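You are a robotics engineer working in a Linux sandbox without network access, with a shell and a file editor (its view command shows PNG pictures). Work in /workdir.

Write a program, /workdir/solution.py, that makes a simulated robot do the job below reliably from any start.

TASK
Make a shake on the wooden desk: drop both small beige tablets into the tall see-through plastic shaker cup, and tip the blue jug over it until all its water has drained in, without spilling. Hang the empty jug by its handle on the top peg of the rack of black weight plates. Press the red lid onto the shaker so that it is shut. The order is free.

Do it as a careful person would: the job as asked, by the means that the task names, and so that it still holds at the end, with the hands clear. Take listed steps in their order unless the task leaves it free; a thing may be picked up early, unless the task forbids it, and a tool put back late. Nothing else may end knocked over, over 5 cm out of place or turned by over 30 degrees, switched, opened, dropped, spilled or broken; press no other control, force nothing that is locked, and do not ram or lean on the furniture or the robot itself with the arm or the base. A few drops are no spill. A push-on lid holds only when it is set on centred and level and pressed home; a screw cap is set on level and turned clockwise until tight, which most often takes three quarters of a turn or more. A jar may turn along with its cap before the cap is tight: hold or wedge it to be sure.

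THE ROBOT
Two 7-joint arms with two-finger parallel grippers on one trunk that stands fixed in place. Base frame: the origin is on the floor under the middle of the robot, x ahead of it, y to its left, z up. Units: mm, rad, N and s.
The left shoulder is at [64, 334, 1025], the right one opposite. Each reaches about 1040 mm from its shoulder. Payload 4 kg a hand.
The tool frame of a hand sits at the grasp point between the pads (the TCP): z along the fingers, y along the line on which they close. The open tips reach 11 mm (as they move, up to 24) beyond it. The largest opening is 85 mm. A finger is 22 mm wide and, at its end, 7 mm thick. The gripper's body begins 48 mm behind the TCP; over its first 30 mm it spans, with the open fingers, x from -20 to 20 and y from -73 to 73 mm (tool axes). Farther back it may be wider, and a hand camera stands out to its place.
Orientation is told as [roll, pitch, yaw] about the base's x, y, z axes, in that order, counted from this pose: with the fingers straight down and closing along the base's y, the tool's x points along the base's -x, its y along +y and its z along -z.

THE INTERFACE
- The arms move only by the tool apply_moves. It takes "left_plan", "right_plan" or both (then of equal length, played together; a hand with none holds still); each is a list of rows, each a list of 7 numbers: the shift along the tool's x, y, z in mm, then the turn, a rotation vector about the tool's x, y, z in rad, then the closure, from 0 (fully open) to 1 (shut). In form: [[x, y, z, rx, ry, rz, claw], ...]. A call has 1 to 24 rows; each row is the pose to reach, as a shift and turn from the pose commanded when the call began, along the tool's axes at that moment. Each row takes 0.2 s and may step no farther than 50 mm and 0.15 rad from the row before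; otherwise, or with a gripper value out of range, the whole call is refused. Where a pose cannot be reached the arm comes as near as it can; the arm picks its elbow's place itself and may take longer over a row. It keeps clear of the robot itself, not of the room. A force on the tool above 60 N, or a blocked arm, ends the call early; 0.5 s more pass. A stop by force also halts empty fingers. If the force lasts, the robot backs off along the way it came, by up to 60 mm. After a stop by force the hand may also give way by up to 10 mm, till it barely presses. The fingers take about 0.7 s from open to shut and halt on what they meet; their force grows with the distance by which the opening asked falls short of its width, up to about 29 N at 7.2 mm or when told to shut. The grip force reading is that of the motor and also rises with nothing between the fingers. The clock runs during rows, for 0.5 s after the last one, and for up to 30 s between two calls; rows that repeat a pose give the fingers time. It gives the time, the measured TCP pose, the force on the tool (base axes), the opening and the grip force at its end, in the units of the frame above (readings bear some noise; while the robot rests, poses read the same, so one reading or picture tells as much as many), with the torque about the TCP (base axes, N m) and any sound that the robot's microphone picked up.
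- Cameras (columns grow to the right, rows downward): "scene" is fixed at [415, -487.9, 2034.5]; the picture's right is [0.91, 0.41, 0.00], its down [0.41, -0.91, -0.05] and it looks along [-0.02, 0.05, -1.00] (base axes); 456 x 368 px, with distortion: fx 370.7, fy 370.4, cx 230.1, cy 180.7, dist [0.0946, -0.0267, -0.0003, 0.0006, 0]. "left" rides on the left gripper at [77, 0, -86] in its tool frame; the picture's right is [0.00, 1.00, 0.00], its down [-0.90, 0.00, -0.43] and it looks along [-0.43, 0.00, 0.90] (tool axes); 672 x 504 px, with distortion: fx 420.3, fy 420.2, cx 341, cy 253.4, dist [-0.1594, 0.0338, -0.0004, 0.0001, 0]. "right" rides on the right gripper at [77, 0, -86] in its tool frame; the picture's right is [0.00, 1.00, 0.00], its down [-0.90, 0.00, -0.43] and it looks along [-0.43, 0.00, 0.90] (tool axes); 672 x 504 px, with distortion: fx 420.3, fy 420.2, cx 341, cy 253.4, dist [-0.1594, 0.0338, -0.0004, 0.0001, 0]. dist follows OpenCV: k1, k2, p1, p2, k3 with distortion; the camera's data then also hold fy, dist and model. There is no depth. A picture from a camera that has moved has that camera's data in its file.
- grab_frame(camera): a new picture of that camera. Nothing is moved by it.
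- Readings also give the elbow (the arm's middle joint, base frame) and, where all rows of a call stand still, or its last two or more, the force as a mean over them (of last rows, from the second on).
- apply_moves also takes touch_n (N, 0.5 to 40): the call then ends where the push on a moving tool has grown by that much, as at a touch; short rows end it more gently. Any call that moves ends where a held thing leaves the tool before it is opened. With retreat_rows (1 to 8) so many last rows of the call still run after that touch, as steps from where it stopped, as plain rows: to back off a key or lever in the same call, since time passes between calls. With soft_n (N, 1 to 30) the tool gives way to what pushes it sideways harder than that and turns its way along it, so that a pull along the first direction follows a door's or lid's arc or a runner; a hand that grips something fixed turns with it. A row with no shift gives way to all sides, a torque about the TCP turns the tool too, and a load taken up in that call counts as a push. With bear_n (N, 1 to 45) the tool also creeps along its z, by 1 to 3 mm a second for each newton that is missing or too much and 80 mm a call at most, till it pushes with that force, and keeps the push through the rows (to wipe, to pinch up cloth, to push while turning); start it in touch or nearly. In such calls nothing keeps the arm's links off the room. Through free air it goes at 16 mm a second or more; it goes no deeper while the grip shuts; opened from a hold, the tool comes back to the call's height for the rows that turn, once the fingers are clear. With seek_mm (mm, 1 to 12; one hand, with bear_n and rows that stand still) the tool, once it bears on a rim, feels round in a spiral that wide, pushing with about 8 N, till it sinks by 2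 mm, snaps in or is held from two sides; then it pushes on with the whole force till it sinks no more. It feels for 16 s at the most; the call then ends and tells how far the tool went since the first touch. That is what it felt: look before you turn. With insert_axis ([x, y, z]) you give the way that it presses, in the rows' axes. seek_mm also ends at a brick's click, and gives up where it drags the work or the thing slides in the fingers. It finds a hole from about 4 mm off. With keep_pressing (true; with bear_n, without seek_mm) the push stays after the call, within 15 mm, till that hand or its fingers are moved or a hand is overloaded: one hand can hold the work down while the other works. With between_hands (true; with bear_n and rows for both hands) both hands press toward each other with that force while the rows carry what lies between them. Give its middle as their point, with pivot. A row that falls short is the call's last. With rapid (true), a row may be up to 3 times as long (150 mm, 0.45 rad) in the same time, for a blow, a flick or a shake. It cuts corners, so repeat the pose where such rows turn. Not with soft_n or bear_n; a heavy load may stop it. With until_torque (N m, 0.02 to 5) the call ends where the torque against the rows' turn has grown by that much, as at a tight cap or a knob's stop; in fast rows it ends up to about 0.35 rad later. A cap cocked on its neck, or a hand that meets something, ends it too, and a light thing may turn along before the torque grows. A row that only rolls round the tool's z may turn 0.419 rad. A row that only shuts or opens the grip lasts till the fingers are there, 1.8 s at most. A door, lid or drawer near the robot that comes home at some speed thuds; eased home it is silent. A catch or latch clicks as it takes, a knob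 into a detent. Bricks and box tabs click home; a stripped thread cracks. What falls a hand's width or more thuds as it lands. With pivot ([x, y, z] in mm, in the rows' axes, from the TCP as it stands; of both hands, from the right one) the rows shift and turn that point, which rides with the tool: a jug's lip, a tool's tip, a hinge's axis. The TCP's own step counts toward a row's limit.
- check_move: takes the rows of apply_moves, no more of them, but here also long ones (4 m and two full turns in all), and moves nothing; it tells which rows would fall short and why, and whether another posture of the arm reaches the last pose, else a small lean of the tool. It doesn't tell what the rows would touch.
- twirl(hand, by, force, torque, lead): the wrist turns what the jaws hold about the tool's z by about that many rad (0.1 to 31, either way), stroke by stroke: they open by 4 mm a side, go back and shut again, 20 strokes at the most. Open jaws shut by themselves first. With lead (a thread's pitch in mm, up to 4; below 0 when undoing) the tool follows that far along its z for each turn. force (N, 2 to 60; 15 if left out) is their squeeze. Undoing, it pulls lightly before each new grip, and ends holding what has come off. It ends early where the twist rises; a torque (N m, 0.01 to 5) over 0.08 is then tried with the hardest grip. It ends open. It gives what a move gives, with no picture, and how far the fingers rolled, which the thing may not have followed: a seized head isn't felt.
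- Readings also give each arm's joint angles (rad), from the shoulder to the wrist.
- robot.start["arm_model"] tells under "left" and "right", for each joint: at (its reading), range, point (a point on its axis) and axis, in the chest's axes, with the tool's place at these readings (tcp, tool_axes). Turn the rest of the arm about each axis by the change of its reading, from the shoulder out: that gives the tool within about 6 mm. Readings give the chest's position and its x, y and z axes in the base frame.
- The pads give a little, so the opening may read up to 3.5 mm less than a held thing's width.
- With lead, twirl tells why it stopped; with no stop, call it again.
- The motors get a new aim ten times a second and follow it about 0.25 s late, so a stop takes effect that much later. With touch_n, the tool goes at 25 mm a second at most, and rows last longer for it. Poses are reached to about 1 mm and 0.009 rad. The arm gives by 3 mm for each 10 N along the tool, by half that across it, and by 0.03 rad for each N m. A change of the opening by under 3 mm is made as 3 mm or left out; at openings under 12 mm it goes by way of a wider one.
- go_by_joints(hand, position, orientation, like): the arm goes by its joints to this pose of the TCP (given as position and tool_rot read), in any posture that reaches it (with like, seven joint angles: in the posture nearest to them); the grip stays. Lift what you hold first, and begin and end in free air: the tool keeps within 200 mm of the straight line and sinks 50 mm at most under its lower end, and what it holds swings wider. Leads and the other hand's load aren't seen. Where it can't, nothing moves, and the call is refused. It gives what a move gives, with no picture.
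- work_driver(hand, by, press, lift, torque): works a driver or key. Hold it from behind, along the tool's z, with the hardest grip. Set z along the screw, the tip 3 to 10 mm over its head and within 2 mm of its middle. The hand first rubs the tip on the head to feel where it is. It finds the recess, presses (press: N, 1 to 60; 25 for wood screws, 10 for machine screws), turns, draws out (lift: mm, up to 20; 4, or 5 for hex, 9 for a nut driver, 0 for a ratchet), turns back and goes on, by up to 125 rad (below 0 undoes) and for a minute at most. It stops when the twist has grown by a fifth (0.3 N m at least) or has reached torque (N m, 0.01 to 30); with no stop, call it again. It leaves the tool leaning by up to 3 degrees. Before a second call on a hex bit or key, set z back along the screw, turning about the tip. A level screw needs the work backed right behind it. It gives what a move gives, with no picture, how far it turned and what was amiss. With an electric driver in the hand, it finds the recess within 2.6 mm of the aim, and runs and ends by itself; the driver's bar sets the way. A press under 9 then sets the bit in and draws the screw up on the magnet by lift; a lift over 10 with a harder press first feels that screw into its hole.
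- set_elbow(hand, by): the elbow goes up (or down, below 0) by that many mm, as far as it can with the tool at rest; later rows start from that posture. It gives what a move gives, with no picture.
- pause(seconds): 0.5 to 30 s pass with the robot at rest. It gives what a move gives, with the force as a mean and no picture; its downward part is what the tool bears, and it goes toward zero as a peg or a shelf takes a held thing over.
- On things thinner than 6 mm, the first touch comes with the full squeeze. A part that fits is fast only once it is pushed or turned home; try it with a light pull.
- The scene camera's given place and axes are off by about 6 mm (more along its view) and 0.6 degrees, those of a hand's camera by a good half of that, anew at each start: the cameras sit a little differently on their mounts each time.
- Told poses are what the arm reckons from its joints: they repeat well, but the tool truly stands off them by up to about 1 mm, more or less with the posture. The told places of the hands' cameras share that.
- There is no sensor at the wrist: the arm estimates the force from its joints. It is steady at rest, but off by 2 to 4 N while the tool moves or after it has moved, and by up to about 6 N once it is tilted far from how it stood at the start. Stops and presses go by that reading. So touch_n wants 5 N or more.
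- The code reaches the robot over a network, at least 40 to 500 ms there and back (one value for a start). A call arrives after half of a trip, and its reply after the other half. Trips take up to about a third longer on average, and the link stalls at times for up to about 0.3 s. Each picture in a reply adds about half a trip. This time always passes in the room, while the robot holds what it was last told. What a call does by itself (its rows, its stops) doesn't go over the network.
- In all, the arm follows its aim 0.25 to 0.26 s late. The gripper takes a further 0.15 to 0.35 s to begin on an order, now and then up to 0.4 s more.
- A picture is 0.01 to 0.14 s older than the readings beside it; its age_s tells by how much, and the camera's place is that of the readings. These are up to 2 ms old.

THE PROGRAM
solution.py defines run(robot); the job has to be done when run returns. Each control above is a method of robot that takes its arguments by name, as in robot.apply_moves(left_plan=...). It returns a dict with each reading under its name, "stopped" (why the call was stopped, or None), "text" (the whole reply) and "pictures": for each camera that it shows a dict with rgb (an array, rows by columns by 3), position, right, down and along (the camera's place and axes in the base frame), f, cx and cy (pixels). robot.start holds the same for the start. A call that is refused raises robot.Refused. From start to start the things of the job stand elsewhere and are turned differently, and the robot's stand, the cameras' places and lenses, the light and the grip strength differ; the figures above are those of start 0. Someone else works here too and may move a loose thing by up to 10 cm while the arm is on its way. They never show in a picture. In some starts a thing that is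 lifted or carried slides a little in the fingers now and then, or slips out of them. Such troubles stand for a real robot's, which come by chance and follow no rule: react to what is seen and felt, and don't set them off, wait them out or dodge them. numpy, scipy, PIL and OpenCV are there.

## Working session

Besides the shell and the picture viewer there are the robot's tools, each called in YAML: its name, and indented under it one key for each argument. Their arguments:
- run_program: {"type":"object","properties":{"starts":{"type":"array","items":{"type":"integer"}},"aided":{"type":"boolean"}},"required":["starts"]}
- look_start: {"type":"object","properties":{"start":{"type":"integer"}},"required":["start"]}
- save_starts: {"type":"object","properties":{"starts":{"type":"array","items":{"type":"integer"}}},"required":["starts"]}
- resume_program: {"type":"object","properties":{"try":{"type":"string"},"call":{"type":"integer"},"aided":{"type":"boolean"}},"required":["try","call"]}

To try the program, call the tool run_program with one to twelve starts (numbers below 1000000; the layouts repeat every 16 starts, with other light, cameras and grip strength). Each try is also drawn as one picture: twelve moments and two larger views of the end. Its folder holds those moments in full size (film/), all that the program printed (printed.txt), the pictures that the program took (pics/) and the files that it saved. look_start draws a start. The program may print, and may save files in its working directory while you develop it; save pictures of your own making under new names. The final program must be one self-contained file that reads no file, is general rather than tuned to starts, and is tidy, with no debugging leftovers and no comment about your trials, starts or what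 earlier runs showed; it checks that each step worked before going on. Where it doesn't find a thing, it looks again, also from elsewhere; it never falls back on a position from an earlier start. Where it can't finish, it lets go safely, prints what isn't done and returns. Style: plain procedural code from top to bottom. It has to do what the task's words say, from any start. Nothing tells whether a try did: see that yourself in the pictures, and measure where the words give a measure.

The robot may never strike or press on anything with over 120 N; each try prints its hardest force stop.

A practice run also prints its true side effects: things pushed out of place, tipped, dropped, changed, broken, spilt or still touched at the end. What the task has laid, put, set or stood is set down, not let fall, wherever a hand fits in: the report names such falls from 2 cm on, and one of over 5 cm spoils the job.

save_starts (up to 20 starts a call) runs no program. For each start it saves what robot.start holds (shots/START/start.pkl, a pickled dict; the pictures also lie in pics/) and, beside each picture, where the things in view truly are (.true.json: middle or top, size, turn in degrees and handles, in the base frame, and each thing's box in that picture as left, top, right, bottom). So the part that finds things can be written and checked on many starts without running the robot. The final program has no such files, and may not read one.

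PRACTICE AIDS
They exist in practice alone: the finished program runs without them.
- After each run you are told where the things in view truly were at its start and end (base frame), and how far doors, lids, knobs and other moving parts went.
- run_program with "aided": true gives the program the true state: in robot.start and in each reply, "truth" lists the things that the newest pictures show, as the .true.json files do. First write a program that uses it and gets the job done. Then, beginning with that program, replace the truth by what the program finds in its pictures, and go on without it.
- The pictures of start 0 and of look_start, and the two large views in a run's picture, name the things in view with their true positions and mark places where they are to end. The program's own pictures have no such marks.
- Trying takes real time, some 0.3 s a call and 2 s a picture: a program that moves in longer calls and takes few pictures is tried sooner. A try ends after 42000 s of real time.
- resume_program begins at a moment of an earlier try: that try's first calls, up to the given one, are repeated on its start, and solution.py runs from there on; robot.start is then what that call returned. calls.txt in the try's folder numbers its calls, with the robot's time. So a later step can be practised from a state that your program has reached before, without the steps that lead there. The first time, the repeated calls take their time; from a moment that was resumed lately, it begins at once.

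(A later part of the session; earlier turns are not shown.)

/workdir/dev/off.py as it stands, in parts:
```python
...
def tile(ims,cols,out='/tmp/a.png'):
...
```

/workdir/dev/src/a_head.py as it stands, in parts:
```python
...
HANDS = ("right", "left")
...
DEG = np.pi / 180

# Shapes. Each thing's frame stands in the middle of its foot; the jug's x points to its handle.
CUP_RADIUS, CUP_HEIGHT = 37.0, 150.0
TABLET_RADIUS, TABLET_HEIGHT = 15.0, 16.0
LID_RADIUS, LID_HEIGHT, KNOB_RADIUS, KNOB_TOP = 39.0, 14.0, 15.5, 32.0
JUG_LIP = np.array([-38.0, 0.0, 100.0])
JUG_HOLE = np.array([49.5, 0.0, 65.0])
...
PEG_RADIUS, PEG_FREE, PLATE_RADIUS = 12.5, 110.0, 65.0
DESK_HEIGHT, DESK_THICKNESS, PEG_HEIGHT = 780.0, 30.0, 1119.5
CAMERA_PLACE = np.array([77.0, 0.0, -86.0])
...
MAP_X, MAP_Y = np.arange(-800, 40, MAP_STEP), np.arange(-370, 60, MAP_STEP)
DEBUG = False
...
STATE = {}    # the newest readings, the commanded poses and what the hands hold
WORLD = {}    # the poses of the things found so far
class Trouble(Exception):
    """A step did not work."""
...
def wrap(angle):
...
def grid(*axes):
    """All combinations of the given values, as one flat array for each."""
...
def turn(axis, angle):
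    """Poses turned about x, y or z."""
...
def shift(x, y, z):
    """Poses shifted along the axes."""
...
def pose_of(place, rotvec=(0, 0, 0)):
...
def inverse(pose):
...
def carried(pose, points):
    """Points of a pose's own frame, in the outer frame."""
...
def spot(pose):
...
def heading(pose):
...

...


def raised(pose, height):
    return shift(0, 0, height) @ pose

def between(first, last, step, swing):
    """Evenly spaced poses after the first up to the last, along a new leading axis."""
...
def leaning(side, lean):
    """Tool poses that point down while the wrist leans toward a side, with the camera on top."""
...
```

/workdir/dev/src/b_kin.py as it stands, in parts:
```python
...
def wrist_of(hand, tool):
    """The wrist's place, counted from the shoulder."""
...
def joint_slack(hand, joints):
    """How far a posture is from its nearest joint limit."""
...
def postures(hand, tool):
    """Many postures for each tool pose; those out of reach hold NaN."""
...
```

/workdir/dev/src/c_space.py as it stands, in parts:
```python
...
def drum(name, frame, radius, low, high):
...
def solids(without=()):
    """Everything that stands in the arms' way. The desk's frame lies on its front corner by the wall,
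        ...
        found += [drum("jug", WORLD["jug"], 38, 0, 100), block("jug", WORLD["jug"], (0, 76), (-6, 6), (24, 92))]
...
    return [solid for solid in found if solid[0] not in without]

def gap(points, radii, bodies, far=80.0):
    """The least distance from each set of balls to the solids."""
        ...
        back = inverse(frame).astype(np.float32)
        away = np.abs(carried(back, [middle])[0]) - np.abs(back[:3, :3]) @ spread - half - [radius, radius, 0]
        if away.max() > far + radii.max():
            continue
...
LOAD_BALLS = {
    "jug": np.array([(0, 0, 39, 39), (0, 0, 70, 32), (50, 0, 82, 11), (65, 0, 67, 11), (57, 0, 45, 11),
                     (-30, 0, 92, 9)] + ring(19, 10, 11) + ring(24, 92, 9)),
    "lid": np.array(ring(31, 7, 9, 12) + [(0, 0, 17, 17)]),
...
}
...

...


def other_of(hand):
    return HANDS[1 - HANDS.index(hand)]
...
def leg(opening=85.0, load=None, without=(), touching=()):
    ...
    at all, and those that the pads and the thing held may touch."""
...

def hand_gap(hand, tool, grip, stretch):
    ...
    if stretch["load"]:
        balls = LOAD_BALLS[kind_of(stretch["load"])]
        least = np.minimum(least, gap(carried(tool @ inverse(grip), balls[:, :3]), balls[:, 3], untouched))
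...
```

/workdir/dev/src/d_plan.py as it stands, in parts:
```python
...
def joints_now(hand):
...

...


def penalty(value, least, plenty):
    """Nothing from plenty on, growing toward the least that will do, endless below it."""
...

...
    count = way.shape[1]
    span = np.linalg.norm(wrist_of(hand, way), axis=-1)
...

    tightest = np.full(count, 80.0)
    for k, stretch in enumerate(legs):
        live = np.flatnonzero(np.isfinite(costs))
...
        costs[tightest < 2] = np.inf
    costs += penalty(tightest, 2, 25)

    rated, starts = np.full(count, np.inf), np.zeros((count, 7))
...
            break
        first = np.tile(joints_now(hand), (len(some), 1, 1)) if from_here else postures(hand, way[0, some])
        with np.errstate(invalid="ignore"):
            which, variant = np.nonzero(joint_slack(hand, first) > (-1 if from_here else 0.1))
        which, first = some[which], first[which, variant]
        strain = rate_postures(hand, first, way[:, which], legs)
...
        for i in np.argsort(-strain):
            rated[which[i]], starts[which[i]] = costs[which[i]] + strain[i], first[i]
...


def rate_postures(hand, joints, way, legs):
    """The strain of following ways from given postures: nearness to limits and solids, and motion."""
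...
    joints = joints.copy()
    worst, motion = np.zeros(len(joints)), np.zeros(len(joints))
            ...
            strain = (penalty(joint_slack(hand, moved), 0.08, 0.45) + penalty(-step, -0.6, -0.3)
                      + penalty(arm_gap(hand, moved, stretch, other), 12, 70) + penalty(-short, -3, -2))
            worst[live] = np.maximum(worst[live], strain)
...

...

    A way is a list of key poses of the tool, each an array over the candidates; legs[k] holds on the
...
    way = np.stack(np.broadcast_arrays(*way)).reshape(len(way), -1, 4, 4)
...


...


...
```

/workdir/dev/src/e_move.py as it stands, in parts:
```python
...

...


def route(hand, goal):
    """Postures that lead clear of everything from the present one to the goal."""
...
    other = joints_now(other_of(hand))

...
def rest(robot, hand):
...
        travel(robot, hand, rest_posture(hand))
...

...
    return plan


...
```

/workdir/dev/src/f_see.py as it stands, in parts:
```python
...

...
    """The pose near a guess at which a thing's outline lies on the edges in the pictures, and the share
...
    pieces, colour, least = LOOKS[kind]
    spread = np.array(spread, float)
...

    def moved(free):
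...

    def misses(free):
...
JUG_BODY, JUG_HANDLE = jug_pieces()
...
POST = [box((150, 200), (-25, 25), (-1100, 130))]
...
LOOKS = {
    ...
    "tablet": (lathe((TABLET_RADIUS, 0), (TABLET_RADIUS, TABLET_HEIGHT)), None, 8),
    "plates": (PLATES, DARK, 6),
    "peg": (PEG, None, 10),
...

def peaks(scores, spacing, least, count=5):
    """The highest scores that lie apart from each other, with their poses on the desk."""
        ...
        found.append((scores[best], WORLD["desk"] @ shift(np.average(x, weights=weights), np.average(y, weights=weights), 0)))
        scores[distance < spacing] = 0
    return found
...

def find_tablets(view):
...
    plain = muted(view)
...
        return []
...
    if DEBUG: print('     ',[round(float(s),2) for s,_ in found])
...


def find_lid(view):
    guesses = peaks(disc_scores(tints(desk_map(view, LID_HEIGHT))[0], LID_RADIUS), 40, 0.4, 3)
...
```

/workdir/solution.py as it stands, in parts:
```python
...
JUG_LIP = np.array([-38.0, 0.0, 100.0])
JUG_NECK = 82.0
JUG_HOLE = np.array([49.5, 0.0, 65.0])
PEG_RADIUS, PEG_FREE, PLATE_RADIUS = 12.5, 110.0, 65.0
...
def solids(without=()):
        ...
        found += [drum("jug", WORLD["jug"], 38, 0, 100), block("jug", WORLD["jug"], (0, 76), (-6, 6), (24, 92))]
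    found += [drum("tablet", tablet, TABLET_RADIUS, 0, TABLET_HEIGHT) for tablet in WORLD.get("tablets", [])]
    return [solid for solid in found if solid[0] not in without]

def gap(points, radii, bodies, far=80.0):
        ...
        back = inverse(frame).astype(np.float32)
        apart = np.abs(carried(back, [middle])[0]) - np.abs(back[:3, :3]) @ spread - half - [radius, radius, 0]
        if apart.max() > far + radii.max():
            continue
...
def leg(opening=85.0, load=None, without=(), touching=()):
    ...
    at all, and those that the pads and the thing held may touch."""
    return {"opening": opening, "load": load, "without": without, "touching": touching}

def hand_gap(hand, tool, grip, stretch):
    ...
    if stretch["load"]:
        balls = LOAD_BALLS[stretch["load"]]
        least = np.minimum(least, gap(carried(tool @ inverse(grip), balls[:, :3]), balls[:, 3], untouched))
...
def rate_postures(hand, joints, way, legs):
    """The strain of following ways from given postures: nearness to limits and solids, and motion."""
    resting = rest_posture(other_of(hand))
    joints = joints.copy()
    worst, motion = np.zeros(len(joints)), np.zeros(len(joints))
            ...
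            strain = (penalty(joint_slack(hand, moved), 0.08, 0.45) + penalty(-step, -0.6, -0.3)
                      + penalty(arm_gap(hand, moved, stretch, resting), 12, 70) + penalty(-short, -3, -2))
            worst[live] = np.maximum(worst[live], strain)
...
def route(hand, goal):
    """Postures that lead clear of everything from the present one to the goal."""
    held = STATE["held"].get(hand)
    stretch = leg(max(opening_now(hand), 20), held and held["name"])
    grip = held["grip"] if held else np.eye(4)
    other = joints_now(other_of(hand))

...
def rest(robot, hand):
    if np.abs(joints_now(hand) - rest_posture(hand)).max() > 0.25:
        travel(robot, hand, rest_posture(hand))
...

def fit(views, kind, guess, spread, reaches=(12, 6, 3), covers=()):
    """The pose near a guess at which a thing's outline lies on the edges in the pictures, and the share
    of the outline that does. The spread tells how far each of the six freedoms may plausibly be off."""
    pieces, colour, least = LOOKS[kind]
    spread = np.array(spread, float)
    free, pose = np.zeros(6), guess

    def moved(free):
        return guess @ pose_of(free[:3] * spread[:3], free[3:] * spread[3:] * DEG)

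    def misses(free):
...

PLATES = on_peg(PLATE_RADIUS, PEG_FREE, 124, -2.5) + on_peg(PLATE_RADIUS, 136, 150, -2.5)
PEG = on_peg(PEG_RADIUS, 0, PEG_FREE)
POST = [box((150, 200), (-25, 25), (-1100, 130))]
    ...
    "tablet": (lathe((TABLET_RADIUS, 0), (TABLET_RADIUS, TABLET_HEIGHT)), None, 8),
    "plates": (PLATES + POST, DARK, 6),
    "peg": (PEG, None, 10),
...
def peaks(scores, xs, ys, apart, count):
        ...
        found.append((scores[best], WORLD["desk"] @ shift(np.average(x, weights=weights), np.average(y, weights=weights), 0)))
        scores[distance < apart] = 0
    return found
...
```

View /tmp/a.png

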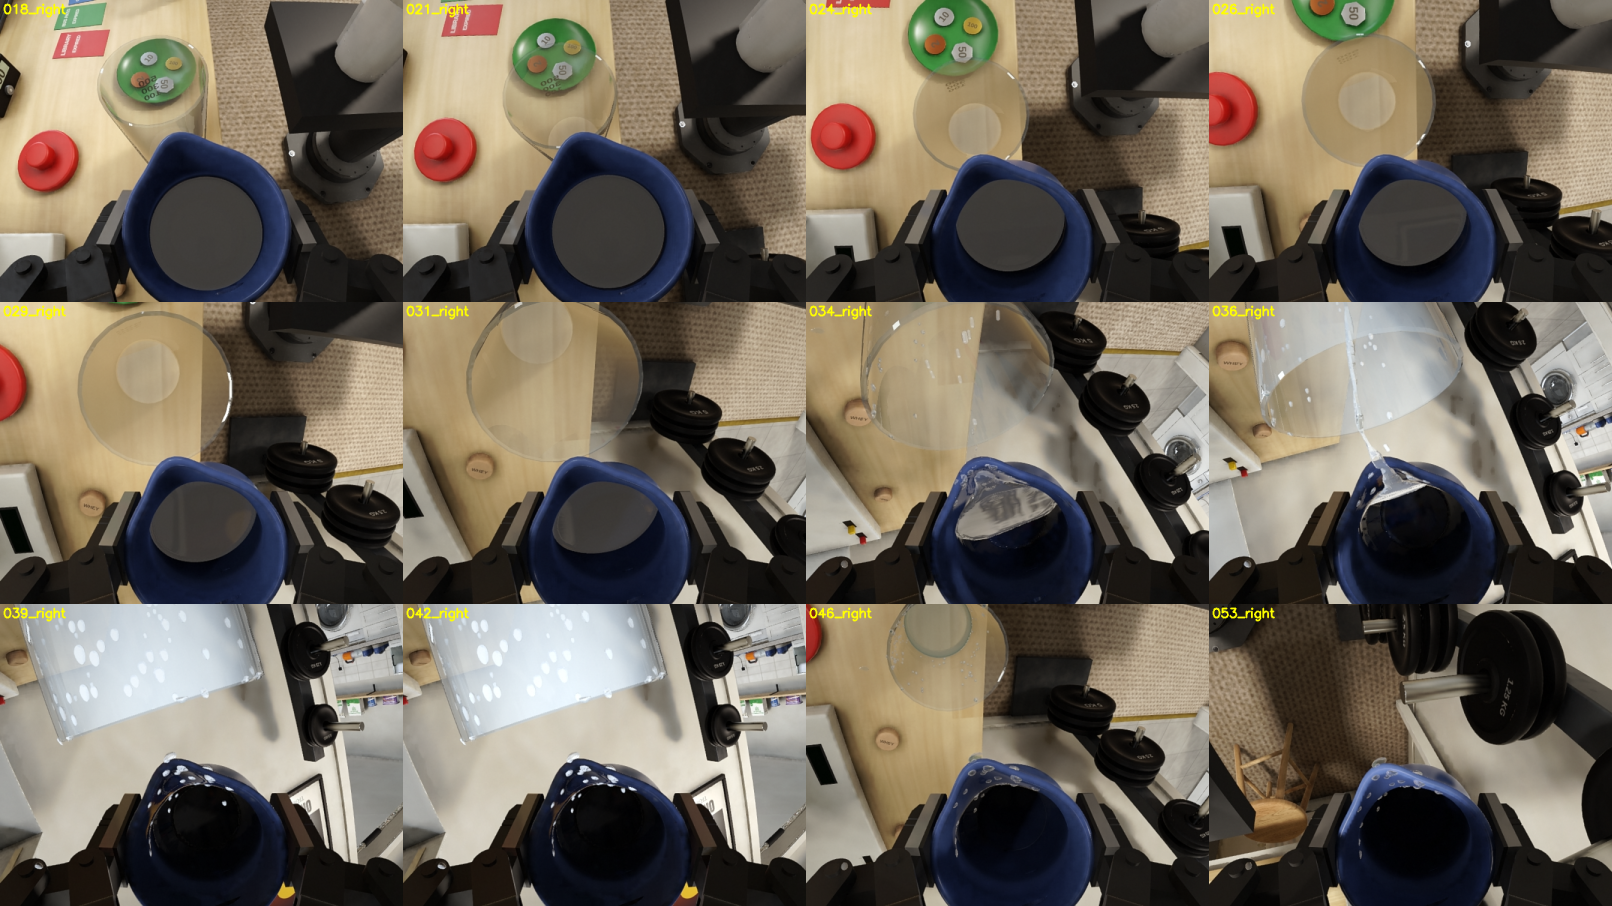

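```bash
cd /workdir; python3 - <<'E'
def sub(f,a,b):
    s=open(f).read(); assert a in s,(f,a); open(f,'w').write(s.replace(a,b,1))
f='dev/src/f_see.py'
sub(f,'''PLATES = on_peg(PLATE_RADIUS, PEG_FREE, 124, -2.5) + on_peg(PLATE_RADIUS, 136, 150, -2.5)
PEG = on_peg(PEG_RADIUS, 0, PEG_FREE)''','''PLATES = on_peg(PLATE_RADIUS, 115, 121, -3) + on_peg(PLATE_RADIUS, 139, 145, -3)
PEG = on_peg(PEG_RADIUS, -3, PEG_FREE)''')
sub(f,'"plates": (PLATES + POST, DARK, 6)','"plates": (PLATES, DARK, 6)')
sub(f,'''def fit(views, kind, guess, spread, reaches=(12, 6, 3), covers=()):''','''def fit(views, kind, guess, spread, reaches=(12, 6, 3), covers=(), pivot=None):''')
sub(f,'''of the outline that does. The spread tells how far each of the six freedoms may plausibly be off."""''','''of the outline that does. The spread tells how far each of the six freedoms may plausibly be off,
    in the thing's own axes or in those of a pivot."""''')
sub(f,'''    free, pose = np.zeros(6), guess

    def moved(free):
        return guess @ pose_of(free[:3] * spread[:3], free[3:] * spread[3:] * DEG)
''','''    pivot = guess if pivot is None else pivot
    free, pose, from_pivot = np.zeros(6), guess, inverse(pivot) @ guess

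    def moved(free):
        return pivot @ pose_of(free[:3] * spread[:3], free[3:] * spread[3:] * DEG) @ from_pivot
''')
s=open(f).read()
i,j=s.index('def find_tablets'),s.index('def find_lid')
s=s[:i]+'''def find_tablets(view):
    """Round tops of the right size that have nearly the wood's hue, but are a little pinker."""
    plain = muted(view)
    light = np.log(np.maximum(desk_map(plain, TABLET_HEIGHT), 0) + 10)
    hue = light[..., :2] - light[..., 1:]
    seen = np.isfinite(hue[..., 0])
    wood = seen & (MAP_X < 0) & (MAP_Y[:, None] < 0) & ((MAP_X < -470) | (MAP_Y[:, None] > -190))
    if wood.sum() < 500:
        return []
    hue = np.nan_to_num(hue - np.median(hue[wood], 0))
    beige = seen & (np.abs(hue - [0.05, 0]) < 0.12).all(-1)
    distance = stencil(32)[0]
    top, around = distance < 12, np.abs(distance - 26) < 6
    pinker = mean_over(hue[..., 0], top) - mean_over(hue[..., 0] * beige, around) / (mean_over(beige, around) + 0.01)
    likely = np.clip(pinker / 0.024, 0, 1) * (mean_over(beige, top) > 0.85) * (mean_over(beige, around) > 0.3) * wood
    found = peaks(ring_scores(plain, TABLET_HEIGHT - 0.5, 14.7) * likely, 29, 0.2, 4)
    if DEBUG: print('     ',[round(float(s),2) for s,_ in found])
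    return [pose for score, pose in found if score > 0.45]


'''+s[j:]
open(f,'w').write(s)

f='dev/src/a_head.py'
sub(f,'JUG_NECK = 82.0\n','')
sub(f,'DEG = np.pi / 180\n','TABLETS = ("tablet 1", "tablet 2")\nDEG = np.pi / 180\n')
sub(f,'''def raised(pose''','''def apart(first, second):
    return np.linalg.norm(spot(first) - spot(second), axis=-1)


def raised(pose''')
f='dev/src/c_space.py'
sub(f,'''    found += [drum("tablet", tablet, TABLET_RADIUS, 0, TABLET_HEIGHT) for tablet in WORLD.get("tablets", [])]
''','''    found += [drum(name, WORLD[name], TABLET_RADIUS, 0, TABLET_HEIGHT) for name in TABLETS if name in WORLD]
''')
sub(f,'''        apart = np.abs(''','''        away = np.abs(''');sub(f,'if apart.max()','if away.max()')
sub(f,'''LOAD_BALLS[stretch["load"]]''','''LOAD_BALLS[kind_of(stretch["load"])]''')
sub(f,'''def other_of(hand):''','''def kind_of(name):
    return "tablet" if name in TABLETS else name


def other_of(hand):''')
sub(f,'''    return {"opening": opening, "load": load, "without": without, "touching": touching}''','''    return {"opening": opening, "load": load, "without": [load, *without], "touching": touching}''')
sub('dev/src/f_see.py','def peaks(scores, apart, least','def peaks(scores, spacing, least');sub('dev/src/f_see.py','scores[distance < apart]','scores[distance < spacing]')

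f='dev/src/d_plan.py'
s=open(f).read()
i,j=s.index('def rate_ways'),s.index('def rate_postures')
s=s[:i]+'''def rate_ways(hand, way, legs, grips, costs, from_here, wanted):
    """Costs of candidate ways, and the posture to begin each in. The arm's postures are tried for the
    most promising ones only, till the wanted number is found. The other arm is taken to be at rest."""
    count = way.shape[1]
    span = np.linalg.norm(wrist_of(hand, way), axis=-1)
    costs = costs + penalty(735 - span.max(0), 6, 30) + penalty(span.min(0), 260, 300)

    tightest = np.full(count, 80.0)
    for k, stretch in enumerate(legs):
        live = np.flatnonzero(np.isfinite(costs))
        for some in np.array_split(live, len(live) // 2000 + 1) if len(live) else []:
            poses = between(way[max(k - 1, 0), some], way[k, some], 30, 0.2)
            tightest[some] = np.minimum(tightest[some], hand_gap(hand, poses, grips[some], stretch).min(0))
        costs[tightest < 2] = np.inf
    costs += penalty(tightest, 2, 25)

    rated, starts = np.full(count, np.inf), np.zeros((count, 7))
    order = np.argsort(costs)[:np.isfinite(costs).sum()]
    batch = 600 if from_here else 60
    for n, some in enumerate(np.array_split(order, len(order) // batch + 1) if len(order) else []):
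        if costs[some[0]] + 0.5 * n > np.sort(rated)[:wanted][-1] or n > 30:
            break
        first = np.tile(joints_now(hand), (len(some), 1, 1)) if from_here else postures(hand, way[0, some])
        with np.errstate(invalid="ignore"):
            which, variant = np.nonzero(joint_slack(hand, first) > (-1 if from_here else 0.1))
        which, first = some[which], first[which, variant]
        strain = rate_postures(hand, first, way[:, which], legs)
        strain += 0.15 * np.linalg.norm(first - joints_now(hand), axis=-1)
        for i in np.argsort(-strain):
            rated[which[i]], starts[which[i]] = costs[which[i]] + strain[i], first[i]
    return rated + (not resting(other_of(hand))), starts


'''+s[j:]
s=s.replace('''    resting = rest_posture(other_of(hand))
''','''    other = rest_posture(other_of(hand))
''').replace('stretch, resting)','stretch, other)')
s=s.replace('''def penalty(''','''def resting(hand):
    return np.abs(joints_now(hand) - rest_posture(hand)).max() < 0.25


def penalty(''',1)
s=s[:s.index('def best_way')]+'''def best_ways(way, legs, grips=np.eye(4), costs=0.0, hands=HANDS, from_here=False, wanted=1):
    """Plans for the best candidates, the very best first.

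    A way is a list of key poses of the tool, each an array over the candidates; legs[k] holds on the
    stretch that ends at key k. The costs may be given for each hand."""
    way = np.stack(np.broadcast_arrays(*way)).reshape(len(way), -1, 4, 4)
    grips, plans = np.broadcast_to(grips, way.shape[1:]), []
    for hand in hands if way.shape[1] else ():
        own = costs[hand] if isinstance(costs, dict) else costs
        rated, starts = rate_ways(hand, way, legs, grips, own, from_here, wanted)
        plans += [{"hand": hand, "index": i, "cost": rated[i], "posture": starts[i], "way": way[:, i], "grip": grips[i]}
                  for i in np.argsort(rated)[:wanted] if np.isfinite(rated[i])]
    return sorted(plans, key=lambda plan: plan["cost"])


def first_of(plans, aim):
    if not plans:
        raise Trouble(f"the arms find no way to {aim}")
    return plans[0]


def least_costs(plans, groups, count):
    """For each hand, the lowest cost in each group of candidates."""
    costs = {hand: np.full(count, np.inf) for hand in HANDS}
    for plan in reversed(plans):
        costs[plan["hand"]][groups[plan["index"]]] = plan["cost"]
    return costs


'''
open(f,'w').write(s)
f='dev/src/e_move.py'
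sub(f,'''    if np.abs(joints_now(hand) - rest_posture(hand)).max() > 0.25:''','''    if not resting(hand):''')
sub(f,'''    held = STATE["held"].get(hand)
    stretch = leg(max(opening_now(hand), 20), held and held["name"])
    grip = held["grip"] if held else np.eye(4)
''','''    stretch, grip = present_leg(hand)
''')
sub(f,'''def route(hand, goal):''','''def present_leg(hand):
    """The hand's opening and load as they are now, and its grip."""
    name, grip = STATE["held"].get(hand, (None, np.eye(4)))
    return leg(max(opening_now(hand), 20), name), grip


def route(hand, goal):''')
s=open(f).read().rstrip()+'''


def bring(robot, hand, way, legs, costs, aim):
    """Carry a load to the start of the best of some ways: up and straight over to it where the arm can
    follow that, else by the joints."""
    stretch, grip = present_leg(hand)
    here = STATE["aim"][hand]
    above = raised(here, np.maximum(spot(way[0])[..., 2] - spot(here)[2], 0))
    plan = first_of(best_ways(way, legs, grip, costs, [hand]), aim)
    straight = best_ways([above] + way, [stretch] * 2 + legs[1:], grip, costs, [hand], True)
    if straight and straight[0]["cost"] < plan["cost"] + 2:
        move(robot, hand, straight[0]["way"][:2])
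        return dict(straight[0], way=straight[0]["way"][1:])
    travel(robot, hand, plan["posture"])
    return plan


def withdraw(robot, hand):
    """Back away along the fingers and upward, as far as that is free."""
    back, up = grid([0, 45, 90], [0, 50, 100])
    stretch, grip = present_leg(hand)
    goals = raised(STATE["aim"][hand] @ shift(0, 0, -back), up)
    for plan in best_ways([goals], [stretch], grip, (190 - back - up) / 30, [hand], True):
        glide(robot, hand, plan["way"], 15)


'''
open(f,'w').write(s)
E
cat > dev/src/g_look.py <<'E'
# ---------------------------------------------------------------- looking

def taken(hand, picture):
    """A hand camera's view. Each one with open fingers helps to tell where that camera really sits."""
    view, opening = view_of(picture), opening_now(hand)
    tool = view["pose"] @ inverse(STATE["mount"][hand])
    view.update(hand=hand, told=view["pose"], tool=tool, covers=placed(tool, pad_pieces(opening) + link_pieces(opening)))
    if opening > 84:
        views = STATE["open views"][hand][-2:] + [view]
        offset, share = camera_offset(views)
        if share > 0.4:
            STATE["offset"][hand], STATE["open views"][hand] = offset, views
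    view["pose"] = shift(*(tool[:3, :3] @ STATE["offset"][hand])) @ view["told"]
    return view


def look(robot, camera):
    picture = robot.grab_frame(camera=camera)["pictures"][camera]
    return taken(camera, picture) if camera in HANDS else view_of(picture)


def look_at(robot, target, distance, steep=15, unlike=(), toward=None):
    """Take a hand's camera to where it has a free view of a point, and return that view."""
    side, zenith, roll, far = grid(np.arange(0, 360, 20) * DEG, np.arange(5, 90, 15) * DEG, np.arange(4) * np.pi / 2,
                                   distance * np.array([1, 1.2]))
    cameras = shift(*target) @ leaning(side, zenith) @ shift(0, 0, -far) @ turn("z", roll) @ turn("y", 18 * DEG)
    sight = spot(cameras)[:, None] + np.linspace(0, 0.7, 8)[:, None] * (target - spot(cameras))[:, None]
    costs = ((zenith / DEG - steep) / 20) ** 2 + 3 * (far / distance - 1) + 0.5 * np.abs(np.sin(roll))
    costs += penalty(gap(sight, np.zeros(8), solids(["peg", "unknown"])), 5, 30)
    for view in unlike:
        costs += penalty(apart(cameras, view["pose"]), 0, 0.5 * distance)
    if toward is not None:
        costs += (wrap(side - toward) / (40 * DEG)) ** 2
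    plan = first_of(best_ways([cameras @ shift(*-CAMERA_PLACE)], [leg()], costs=costs), "look round")
    begin(robot, plan)
    return look(robot, plan["hand"])


def past_load(view):
    """The view with what its own hand holds counted among the covers."""
    if view["hand"] not in STATE["held"]:
        return view
    name, grip = STATE["held"][view["hand"]]
    return dict(view, covers=view["covers"] + placed(view["tool"] @ inverse(grip), LOOKS[kind_of(name)][0]))


def refresh(view):
    """Note where the things that stand on the desk are now. Returns the names of those in this view."""
    view, found = past_load(view), {}
    for name, finder in (("cup", find_cup), ("jug", find_jug), ("lid", find_lid)):
        pose = finder(view) if name in STATE["standing"] else None
        if pose is not None:
            WORLD[name] = found[name] = pose
    names = [name for name in TABLETS if name in STATE["standing"]]
    poses = [pose for pose in (find_tablets(view) if names else []) if "cup" not in WORLD or apart(pose, WORLD["cup"]) > 40]
    pairs = [(apart(pose, WORLD[name]) if name in WORLD else 40 + i, i, name)
             for i, pose in enumerate(poses) for name in names]
    used = set()
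    for distance, i, name in sorted(pairs):
        if distance < 130 and i not in used and name not in found:
            WORLD[name] = found[name] = poses[i]
            used.add(i)
    return set(found)


def search(robot, names):
    """Look over the desk, each time from a new place, until these things are found."""
    views = []
    for x, y in ((-480, -110), (-210, -100), (-350, -110), (-580, -190), (-120, -100), (-450, -100), (-280, -100)):
        if all(name in WORLD for name in names):
            return
        if names == ["cup"] or x > -400 or views or not set(names) <= {"jug"}:
            views.append(look_at(robot, carried(WORLD["desk"], [(x, y, 50)])[0], 370, unlike=views))
            refresh(views[-1])
    missing = [name for name in names if name not in WORLD]
    if missing:
        raise Trouble(f"cannot find: {', '.join(missing)}")


def measure_grip(view):
    """Tell from the hand's own view how its load sits in the fingers, where it may have slid or swung."""
    name, grip = STATE["held"][view["hand"]]
    tool, best = view["tool"], (0.0, None)
    for swing in (0, 15, -15, 30, -30):
        guess = tool @ turn("y", swing * DEG) @ inverse(grip)
        found = fit([view], name, guess, (4, 0.7, 4, 1.5, 12, 1.5), (40, 25, 12, 6, 3, 3), pivot=tool)[::-1]
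        best = max(best, found, key=lambda pair: pair[0])
        if best[0] > 0.7:
            break
    if best[0] < 0.5:
        raise Trouble(f"the {name} does not sit in the fingers as it should")
    STATE["held"][view["hand"]] = name, inverse(best[1]) @ tool
    return STATE["held"][view["hand"]][1]


E
cat > dev/src/h_ways.py <<'E'
# ---------------------------------------------------------------- the ways of each step

BACK_OFF = shift(0, 0, -85)
# For each kind of thing: its width in the fingers, and their opening on the way to it.
WIDTHS = {"jug": (61, 85), "lid": (31, 52), "tablet": (30, 50)}
# The jug's tilt, its lip's distance from the shaker's axis, and the lip's height over the rim.
POUR_STAGES = np.array([(0, 65, 112), (12, 32, 96), (25, 15, 75), (38, 12, 62), (49, 12, 45), (60, 12, 30),
                        (75, 12, 20), (95, 10, 15), (110, 8, 14), (122, 6, 14)])
DRAINING_TILT = 108
HANG_TILT = 64 * DEG
LID_SEAT = CUP_HEIGHT - 10


def jug_grips(sides, leans):
    """Grips round the jug's neck, with the pads on its rim and its shoulder, and their costs. The wrist
    leans toward a side, counted from the handle."""
    side, lean = grid(sides, leans)
    usable = (lean <= 45) | (np.abs(side) > 90)
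    height = np.interp(np.abs(lean), [0, 15, 30, 45, 60], [83.7, 84.6, 87.0, 86.1, 81.8])
    grips = shift(0, 0, height) @ leaning(side * DEG, lean * DEG) @ shift(0, 0, -2)
    costs = 0.8 * (np.sin(side * DEG) / np.sin(40 * DEG)) ** 2 + (lean / 60) ** 2
    return grips[usable], costs[usable]


ASKEW = np.arange(-40, 41, 20)
POUR_GRIPS = jug_grips(ASKEW, [15, 30, 45])
HANG_GRIPS = jug_grips(180 + ASKEW, [-15, 0, 15, 30, 45, 60])
CARRY_GRIPS = jug_grips(np.concatenate([ASKEW, 180 + ASKEW]), [0, 15, 30, 45, 60])


def low_grips(floor, leans):
    """Grips from all sides on something round, with the fingertips just over a floor."""
    side, lean = grid(np.arange(0, 360, 15) * DEG, np.array(leans) * DEG)
    height = floor + 11 * (np.cos(lean) + np.sin(lean)) - 1.4 * np.sin(2 * lean)
    return shift(0, 0, height) @ leaning(side, lean) @ shift(0, 0, -12), lean


def pick_way(name, poses, grips):
    """From the pose where the camera has a last look to the grip."""
    return ([poses @ grips @ BACK_OFF, poses @ grips],
            [leg(85, without=[name]), leg(WIDTHS[kind_of(name)][1], without=[name], touching=["desk"])])


def laden(name, *touching):
    return leg(WIDTHS[kind_of(name)][0], name, touching=touching)


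def level(pose):
    """A pose set upright."""
    return shift(*np.moveaxis(spot(pose), -1, 0)) @ turn("z", heading(pose))


def carry_keys(start, swing, goal, height):
    """The upright jug's poses: up or down to a height over the desk, then to above the goal while it
    turns by a swing."""
    first, last = (level(raised(pose, DESK_HEIGHT + height - spot(pose)[..., 2])) for pose in (start, goal))
    halfway = shift(*np.moveaxis((spot(first) + spot(last)) / 2, -1, 0)) @ turn("z", heading(start) + swing / 2)
    return [first, halfway, last]


def pouring(bearing, tilt):
    """The jug's pose over the shaker, with its handle toward a bearing."""
    out, height = (np.interp(tilt, POUR_STAGES[:, 0], POUR_STAGES[:, k]) for k in (1, 2))
    return (shift(*spot(WORLD["cup"])) @ turn("z", bearing) @ shift(out, 0, CUP_HEIGHT + height)
            @ turn("y", -tilt * DEG) @ shift(*-JUG_LIP))


def pour_way(jug, grips, swing):
    """From the upright jug to the end of pouring."""
    keys = [pouring(heading(jug) + swing, tilt) for tilt in POUR_STAGES[:, 0]]
    keys = carry_keys(jug, swing, keys[0], CUP_HEIGHT + 12) + keys[1:]
    legs = [laden("jug", "desk", "cup", *TABLETS)] + [laden("jug", "cup")] * (len(keys) - 1)
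    return [key @ grips for key in keys], legs


def pour_plans(jugs, widest, wanted=1):
    """Ways to take up the jug from one of these poses and empty it, with a swing between the two."""
    grips, costs = POUR_GRIPS
    g, bearing = grid(range(len(grips)), np.arange(0, 360, 15) * DEG)
    tipping = best_ways([pouring(bearing, tilt) @ grips[g] for tilt in POUR_STAGES[:, 0]],
                        [laden("jug", "cup")] * len(POUR_STAGES), grips[g], costs[g], wanted=200 // len(jugs) + 10)
    tipping = least_costs(tipping, range(len(g)), len(g))
    j, t, extra = grid(range(len(jugs)), np.flatnonzero(np.isfinite(np.minimum(*tipping.values()))), [-1, 0, 1])
    swing = wrap(bearing[t] - heading(jugs[j])) + 2 * np.pi * extra
    j, t, swing = (values[np.abs(swing) <= widest] for values in (j, t, swing))
    (pick, pick_legs), (pour, legs) = pick_way("jug", jugs[j], grips[g[t]]), pour_way(jugs[j], grips[g[t]], swing)
    plans = best_ways(pick + pour, pick_legs + legs, grips[g[t]],
                      {hand: costs[g[t]] + 0.3 * tipping[hand][t] for hand in HANDS}, wanted=wanted)
    return [dict(plan, stand=j[plan["index"]]) for plan in plans]


def hanging(side, tilt, skew, depth):
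    """The jug's pose with its handle's hole on the peg's axis and its mouth to one side."""
    return (WORLD["rack"] @ shift(depth, 0, 0) @ turn("z", side * np.pi / 2 + skew) @ turn("y", -tilt)
            @ shift(*-JUG_HOLE))


def hang_choices():
    side, tilt, skew, depth = grid([-1, 1], HANG_TILT + np.array([-12, 0, 12]) * DEG, np.array([-10, 0, 10]) * DEG, [28, 42])
    return np.stack([side, tilt, skew, depth], 1), np.abs(tilt - HANG_TILT) * 4 + np.abs(skew) * 8 + (depth < 30)


def hang_way(grips, choices):
    """Onto the peg, and the open hand's way back from the hanging jug."""
    side, tilt, skew, depth = choices.T
    hung = hanging(side, tilt, skew, depth) @ grips
    way = [hanging(side, tilt, skew, -45) @ grips, hung, raised(hung, -5), raised(hung, -5) @ BACK_OFF]
    return way, [laden("jug"), laden("jug", "peg"), laden("jug", "peg"), leg(85, without=["jug"])]


def hang_plans(jugs, wanted=1):
    """Ways to take up the jug from one of these poses with a grip by which it can be hung up. The
    camera is then on the handle's side, and sees both the handle and the peg."""
    grips, costs = HANG_GRIPS
    if "hang costs" not in STATE:
        choices, choice_costs = hang_choices()
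        g, c = grid(range(len(grips)), range(len(choices)))
        plans = best_ways(*hang_way(grips[g], choices[c]), grips[g], costs[g] + choice_costs[c], wanted=300)
        STATE["hang costs"] = least_costs(plans, g, len(grips))
    j, g = grid(range(len(jugs)), range(len(grips)))
    way, legs = pick_way("jug", jugs[j], grips[g])
    plans = best_ways(way + [raised(way[1], 60)], legs + [laden("jug", "desk", *TABLETS)], grips[g],
                      {hand: STATE["hang costs"][hand][g] for hand in HANDS}, wanted=wanted)
    return [dict(plan, stand=j[plan["index"]]) for plan in plans]


def free_places(name, turns):
    """Poses on the desk where a thing has room."""
    x, y, angle = grid(np.arange(-600, -120, 40), np.arange(-55, -240, -35), turns)
    poses, balls = WORLD["desk"] @ shift(x, y, 0) @ turn("z", angle), LOAD_BALLS[kind_of(name)]
    return poses[gap(carried(poses, balls[:, :3]), balls[:, 3], solids([name, "desk"])) > 22]


def rated_stands(plans_for):
    """Poses on the desk for the jug, with the costs of the next step from each. Where that step is not
    possible, a pose counts as a poor stop on the way to the best one."""
    stands = free_places("jug", np.arange(0, 360, 20) * DEG)
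    plans = plans_for(stands)
    best = stands[plans[0]["stand"]] if plans else WORLD["cup"]
    costs = 20 + 3 * np.abs(wrap(heading(stands) - heading(best))) + apart(stands, best) / 100
    for plan in reversed(plans):
        costs[plan["stand"]] = plan["cost"]
    return stands, costs


def stand_way(jug, grips, stands, height):
    """From the upright jug to a stand, turning either way round, and the open hand's way back."""
    swing = wrap(heading(stands) - heading(jug))
    swing = np.where(np.arange(len(swing)) % 2, swing - 2 * np.pi * np.sign(swing), swing)
    way = [key @ grips for key in carry_keys(jug, swing, stands, height) + [stands]] + [stands @ grips @ BACK_OFF]
    legs = [laden("jug", "desk", "cup", *TABLETS), laden("jug"), laden("jug"), laden("jug", "desk"), leg(85, without=["jug"])]
    return way, legs, np.where(np.abs(swing) < 4.2, 0.0, np.inf)


def shift_plans(stands, stand_costs):
    """Ways to take up the jug and set it down on a better stand."""
    jug, (grips, costs) = WORLD["jug"], CARRY_GRIPS
    picks = least_costs(best_ways(*pick_way("jug", jug, grips), grips, costs, wanted=20), range(len(grips)), len(grips))
    for most in (40, 200, len(stands)):
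        g, height, s, _ = grid(np.flatnonzero(np.isfinite(np.minimum(*picks.values()))), [35, CUP_HEIGHT + 25],
                               np.argsort(stand_costs)[:most], [0, 1])
        pick, pick_legs = pick_way("jug", jug, grips[g])
        way, legs, extra = stand_way(jug, grips[g], stands[s], height)
        extra = extra + stand_costs[s] + height / 100
        plans = best_ways(pick + way, pick_legs + legs, grips[g], {hand: 0.5 * picks[hand][g] + extra for hand in HANDS})
        if plans:
            break
    return plans


def drop_way(grip):
    """A tablet's way down to just over the shaker's mouth, in any pose of the hand."""
    side, lean, height = grid(np.arange(0, 360, 15) * DEG, np.arange(0, 61, 15) * DEG, [14, 24, 34])
    middle = carried(inverse(grip), [(0, 0, TABLET_HEIGHT / 2)])[0]
    over = shift(*spot(WORLD["cup"])) @ shift(0, 0, CUP_HEIGHT + height) @ leaning(side, lean) @ shift(*-middle)
    return [raised(over, 45), over], [leg(50), leg(50)], lean ** 2 + height / 20


def tablet_plans(name):
    grips, lean = low_grips(2.5, [0, 15, 30, 45, 60])
    way, legs, costs = drop_way(grips[0])
    drops = least_costs(best_ways(way, legs, costs=costs), np.zeros(len(costs), int), 1)
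    way, legs = pick_way(name, WORLD[name], grips)
    return best_ways(way + [raised(way[0], 40)], legs + [laden(name)], grips,
                     {hand: lean ** 2 + drops[hand] for hand in HANDS})


def closing_way(grips, angle):
    """The lid's way down onto the shaker, and the open hand's way back."""
    seated = raised(WORLD["cup"], LID_SEAT) @ turn("z", angle) @ grips
    way = [raised(seated, 55), raised(seated, -8), raised(seated, 50)]
    return way, [laden("lid"), leg(31, without=["lid", "cup"]), leg(52, without=["lid", "cup"])]


def lid_plans():
    leans = [0, 12, 25, 40]
    grips, lean = low_grips(LID_HEIGHT + 1.5, leans)
    group = np.arange(len(grips)) % len(leans)
    closing = least_costs(best_ways(*closing_way(grips, 0), grips, 8 * lean, wanted=len(grips)), group, len(leans))
    way, legs = pick_way("lid", WORLD["lid"], grips)
    return best_ways(way + [raised(way[1], 80)], legs + [laden("lid", "desk", *TABLETS)], grips,
                     {hand: closing[hand][group] for hand in HANDS})


E
python3 dev/v4.py 2>&1 | head -3; grep -rn "check_move" runs/*/calls.txt | head -3; grep -h -A6 "check" runs/00[245]*/printed.txt | head -40
```

```text
16 0 l C - [] J - [] L - [] T [] [] 0.4
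16 0 r C [-1.   0.3] [0.91, 0.5,  J [-3.6  0.9 -0.1] [0.81, 0.16] L - [0.11] T [3.8] [0.63] 0.5
16 6 r C [-2.1  1.1] [0.92, 0.54, J [-1.4 -0.4 -0.4] [0.86, 0.14] L [-0.9 -1.9] [0.77] T [1.4, 1.6] [0.75, 0.64, 0.3, 0.23] 0.5
runs/003_start8/calls.txt:8:8 15.0 s check_move
```

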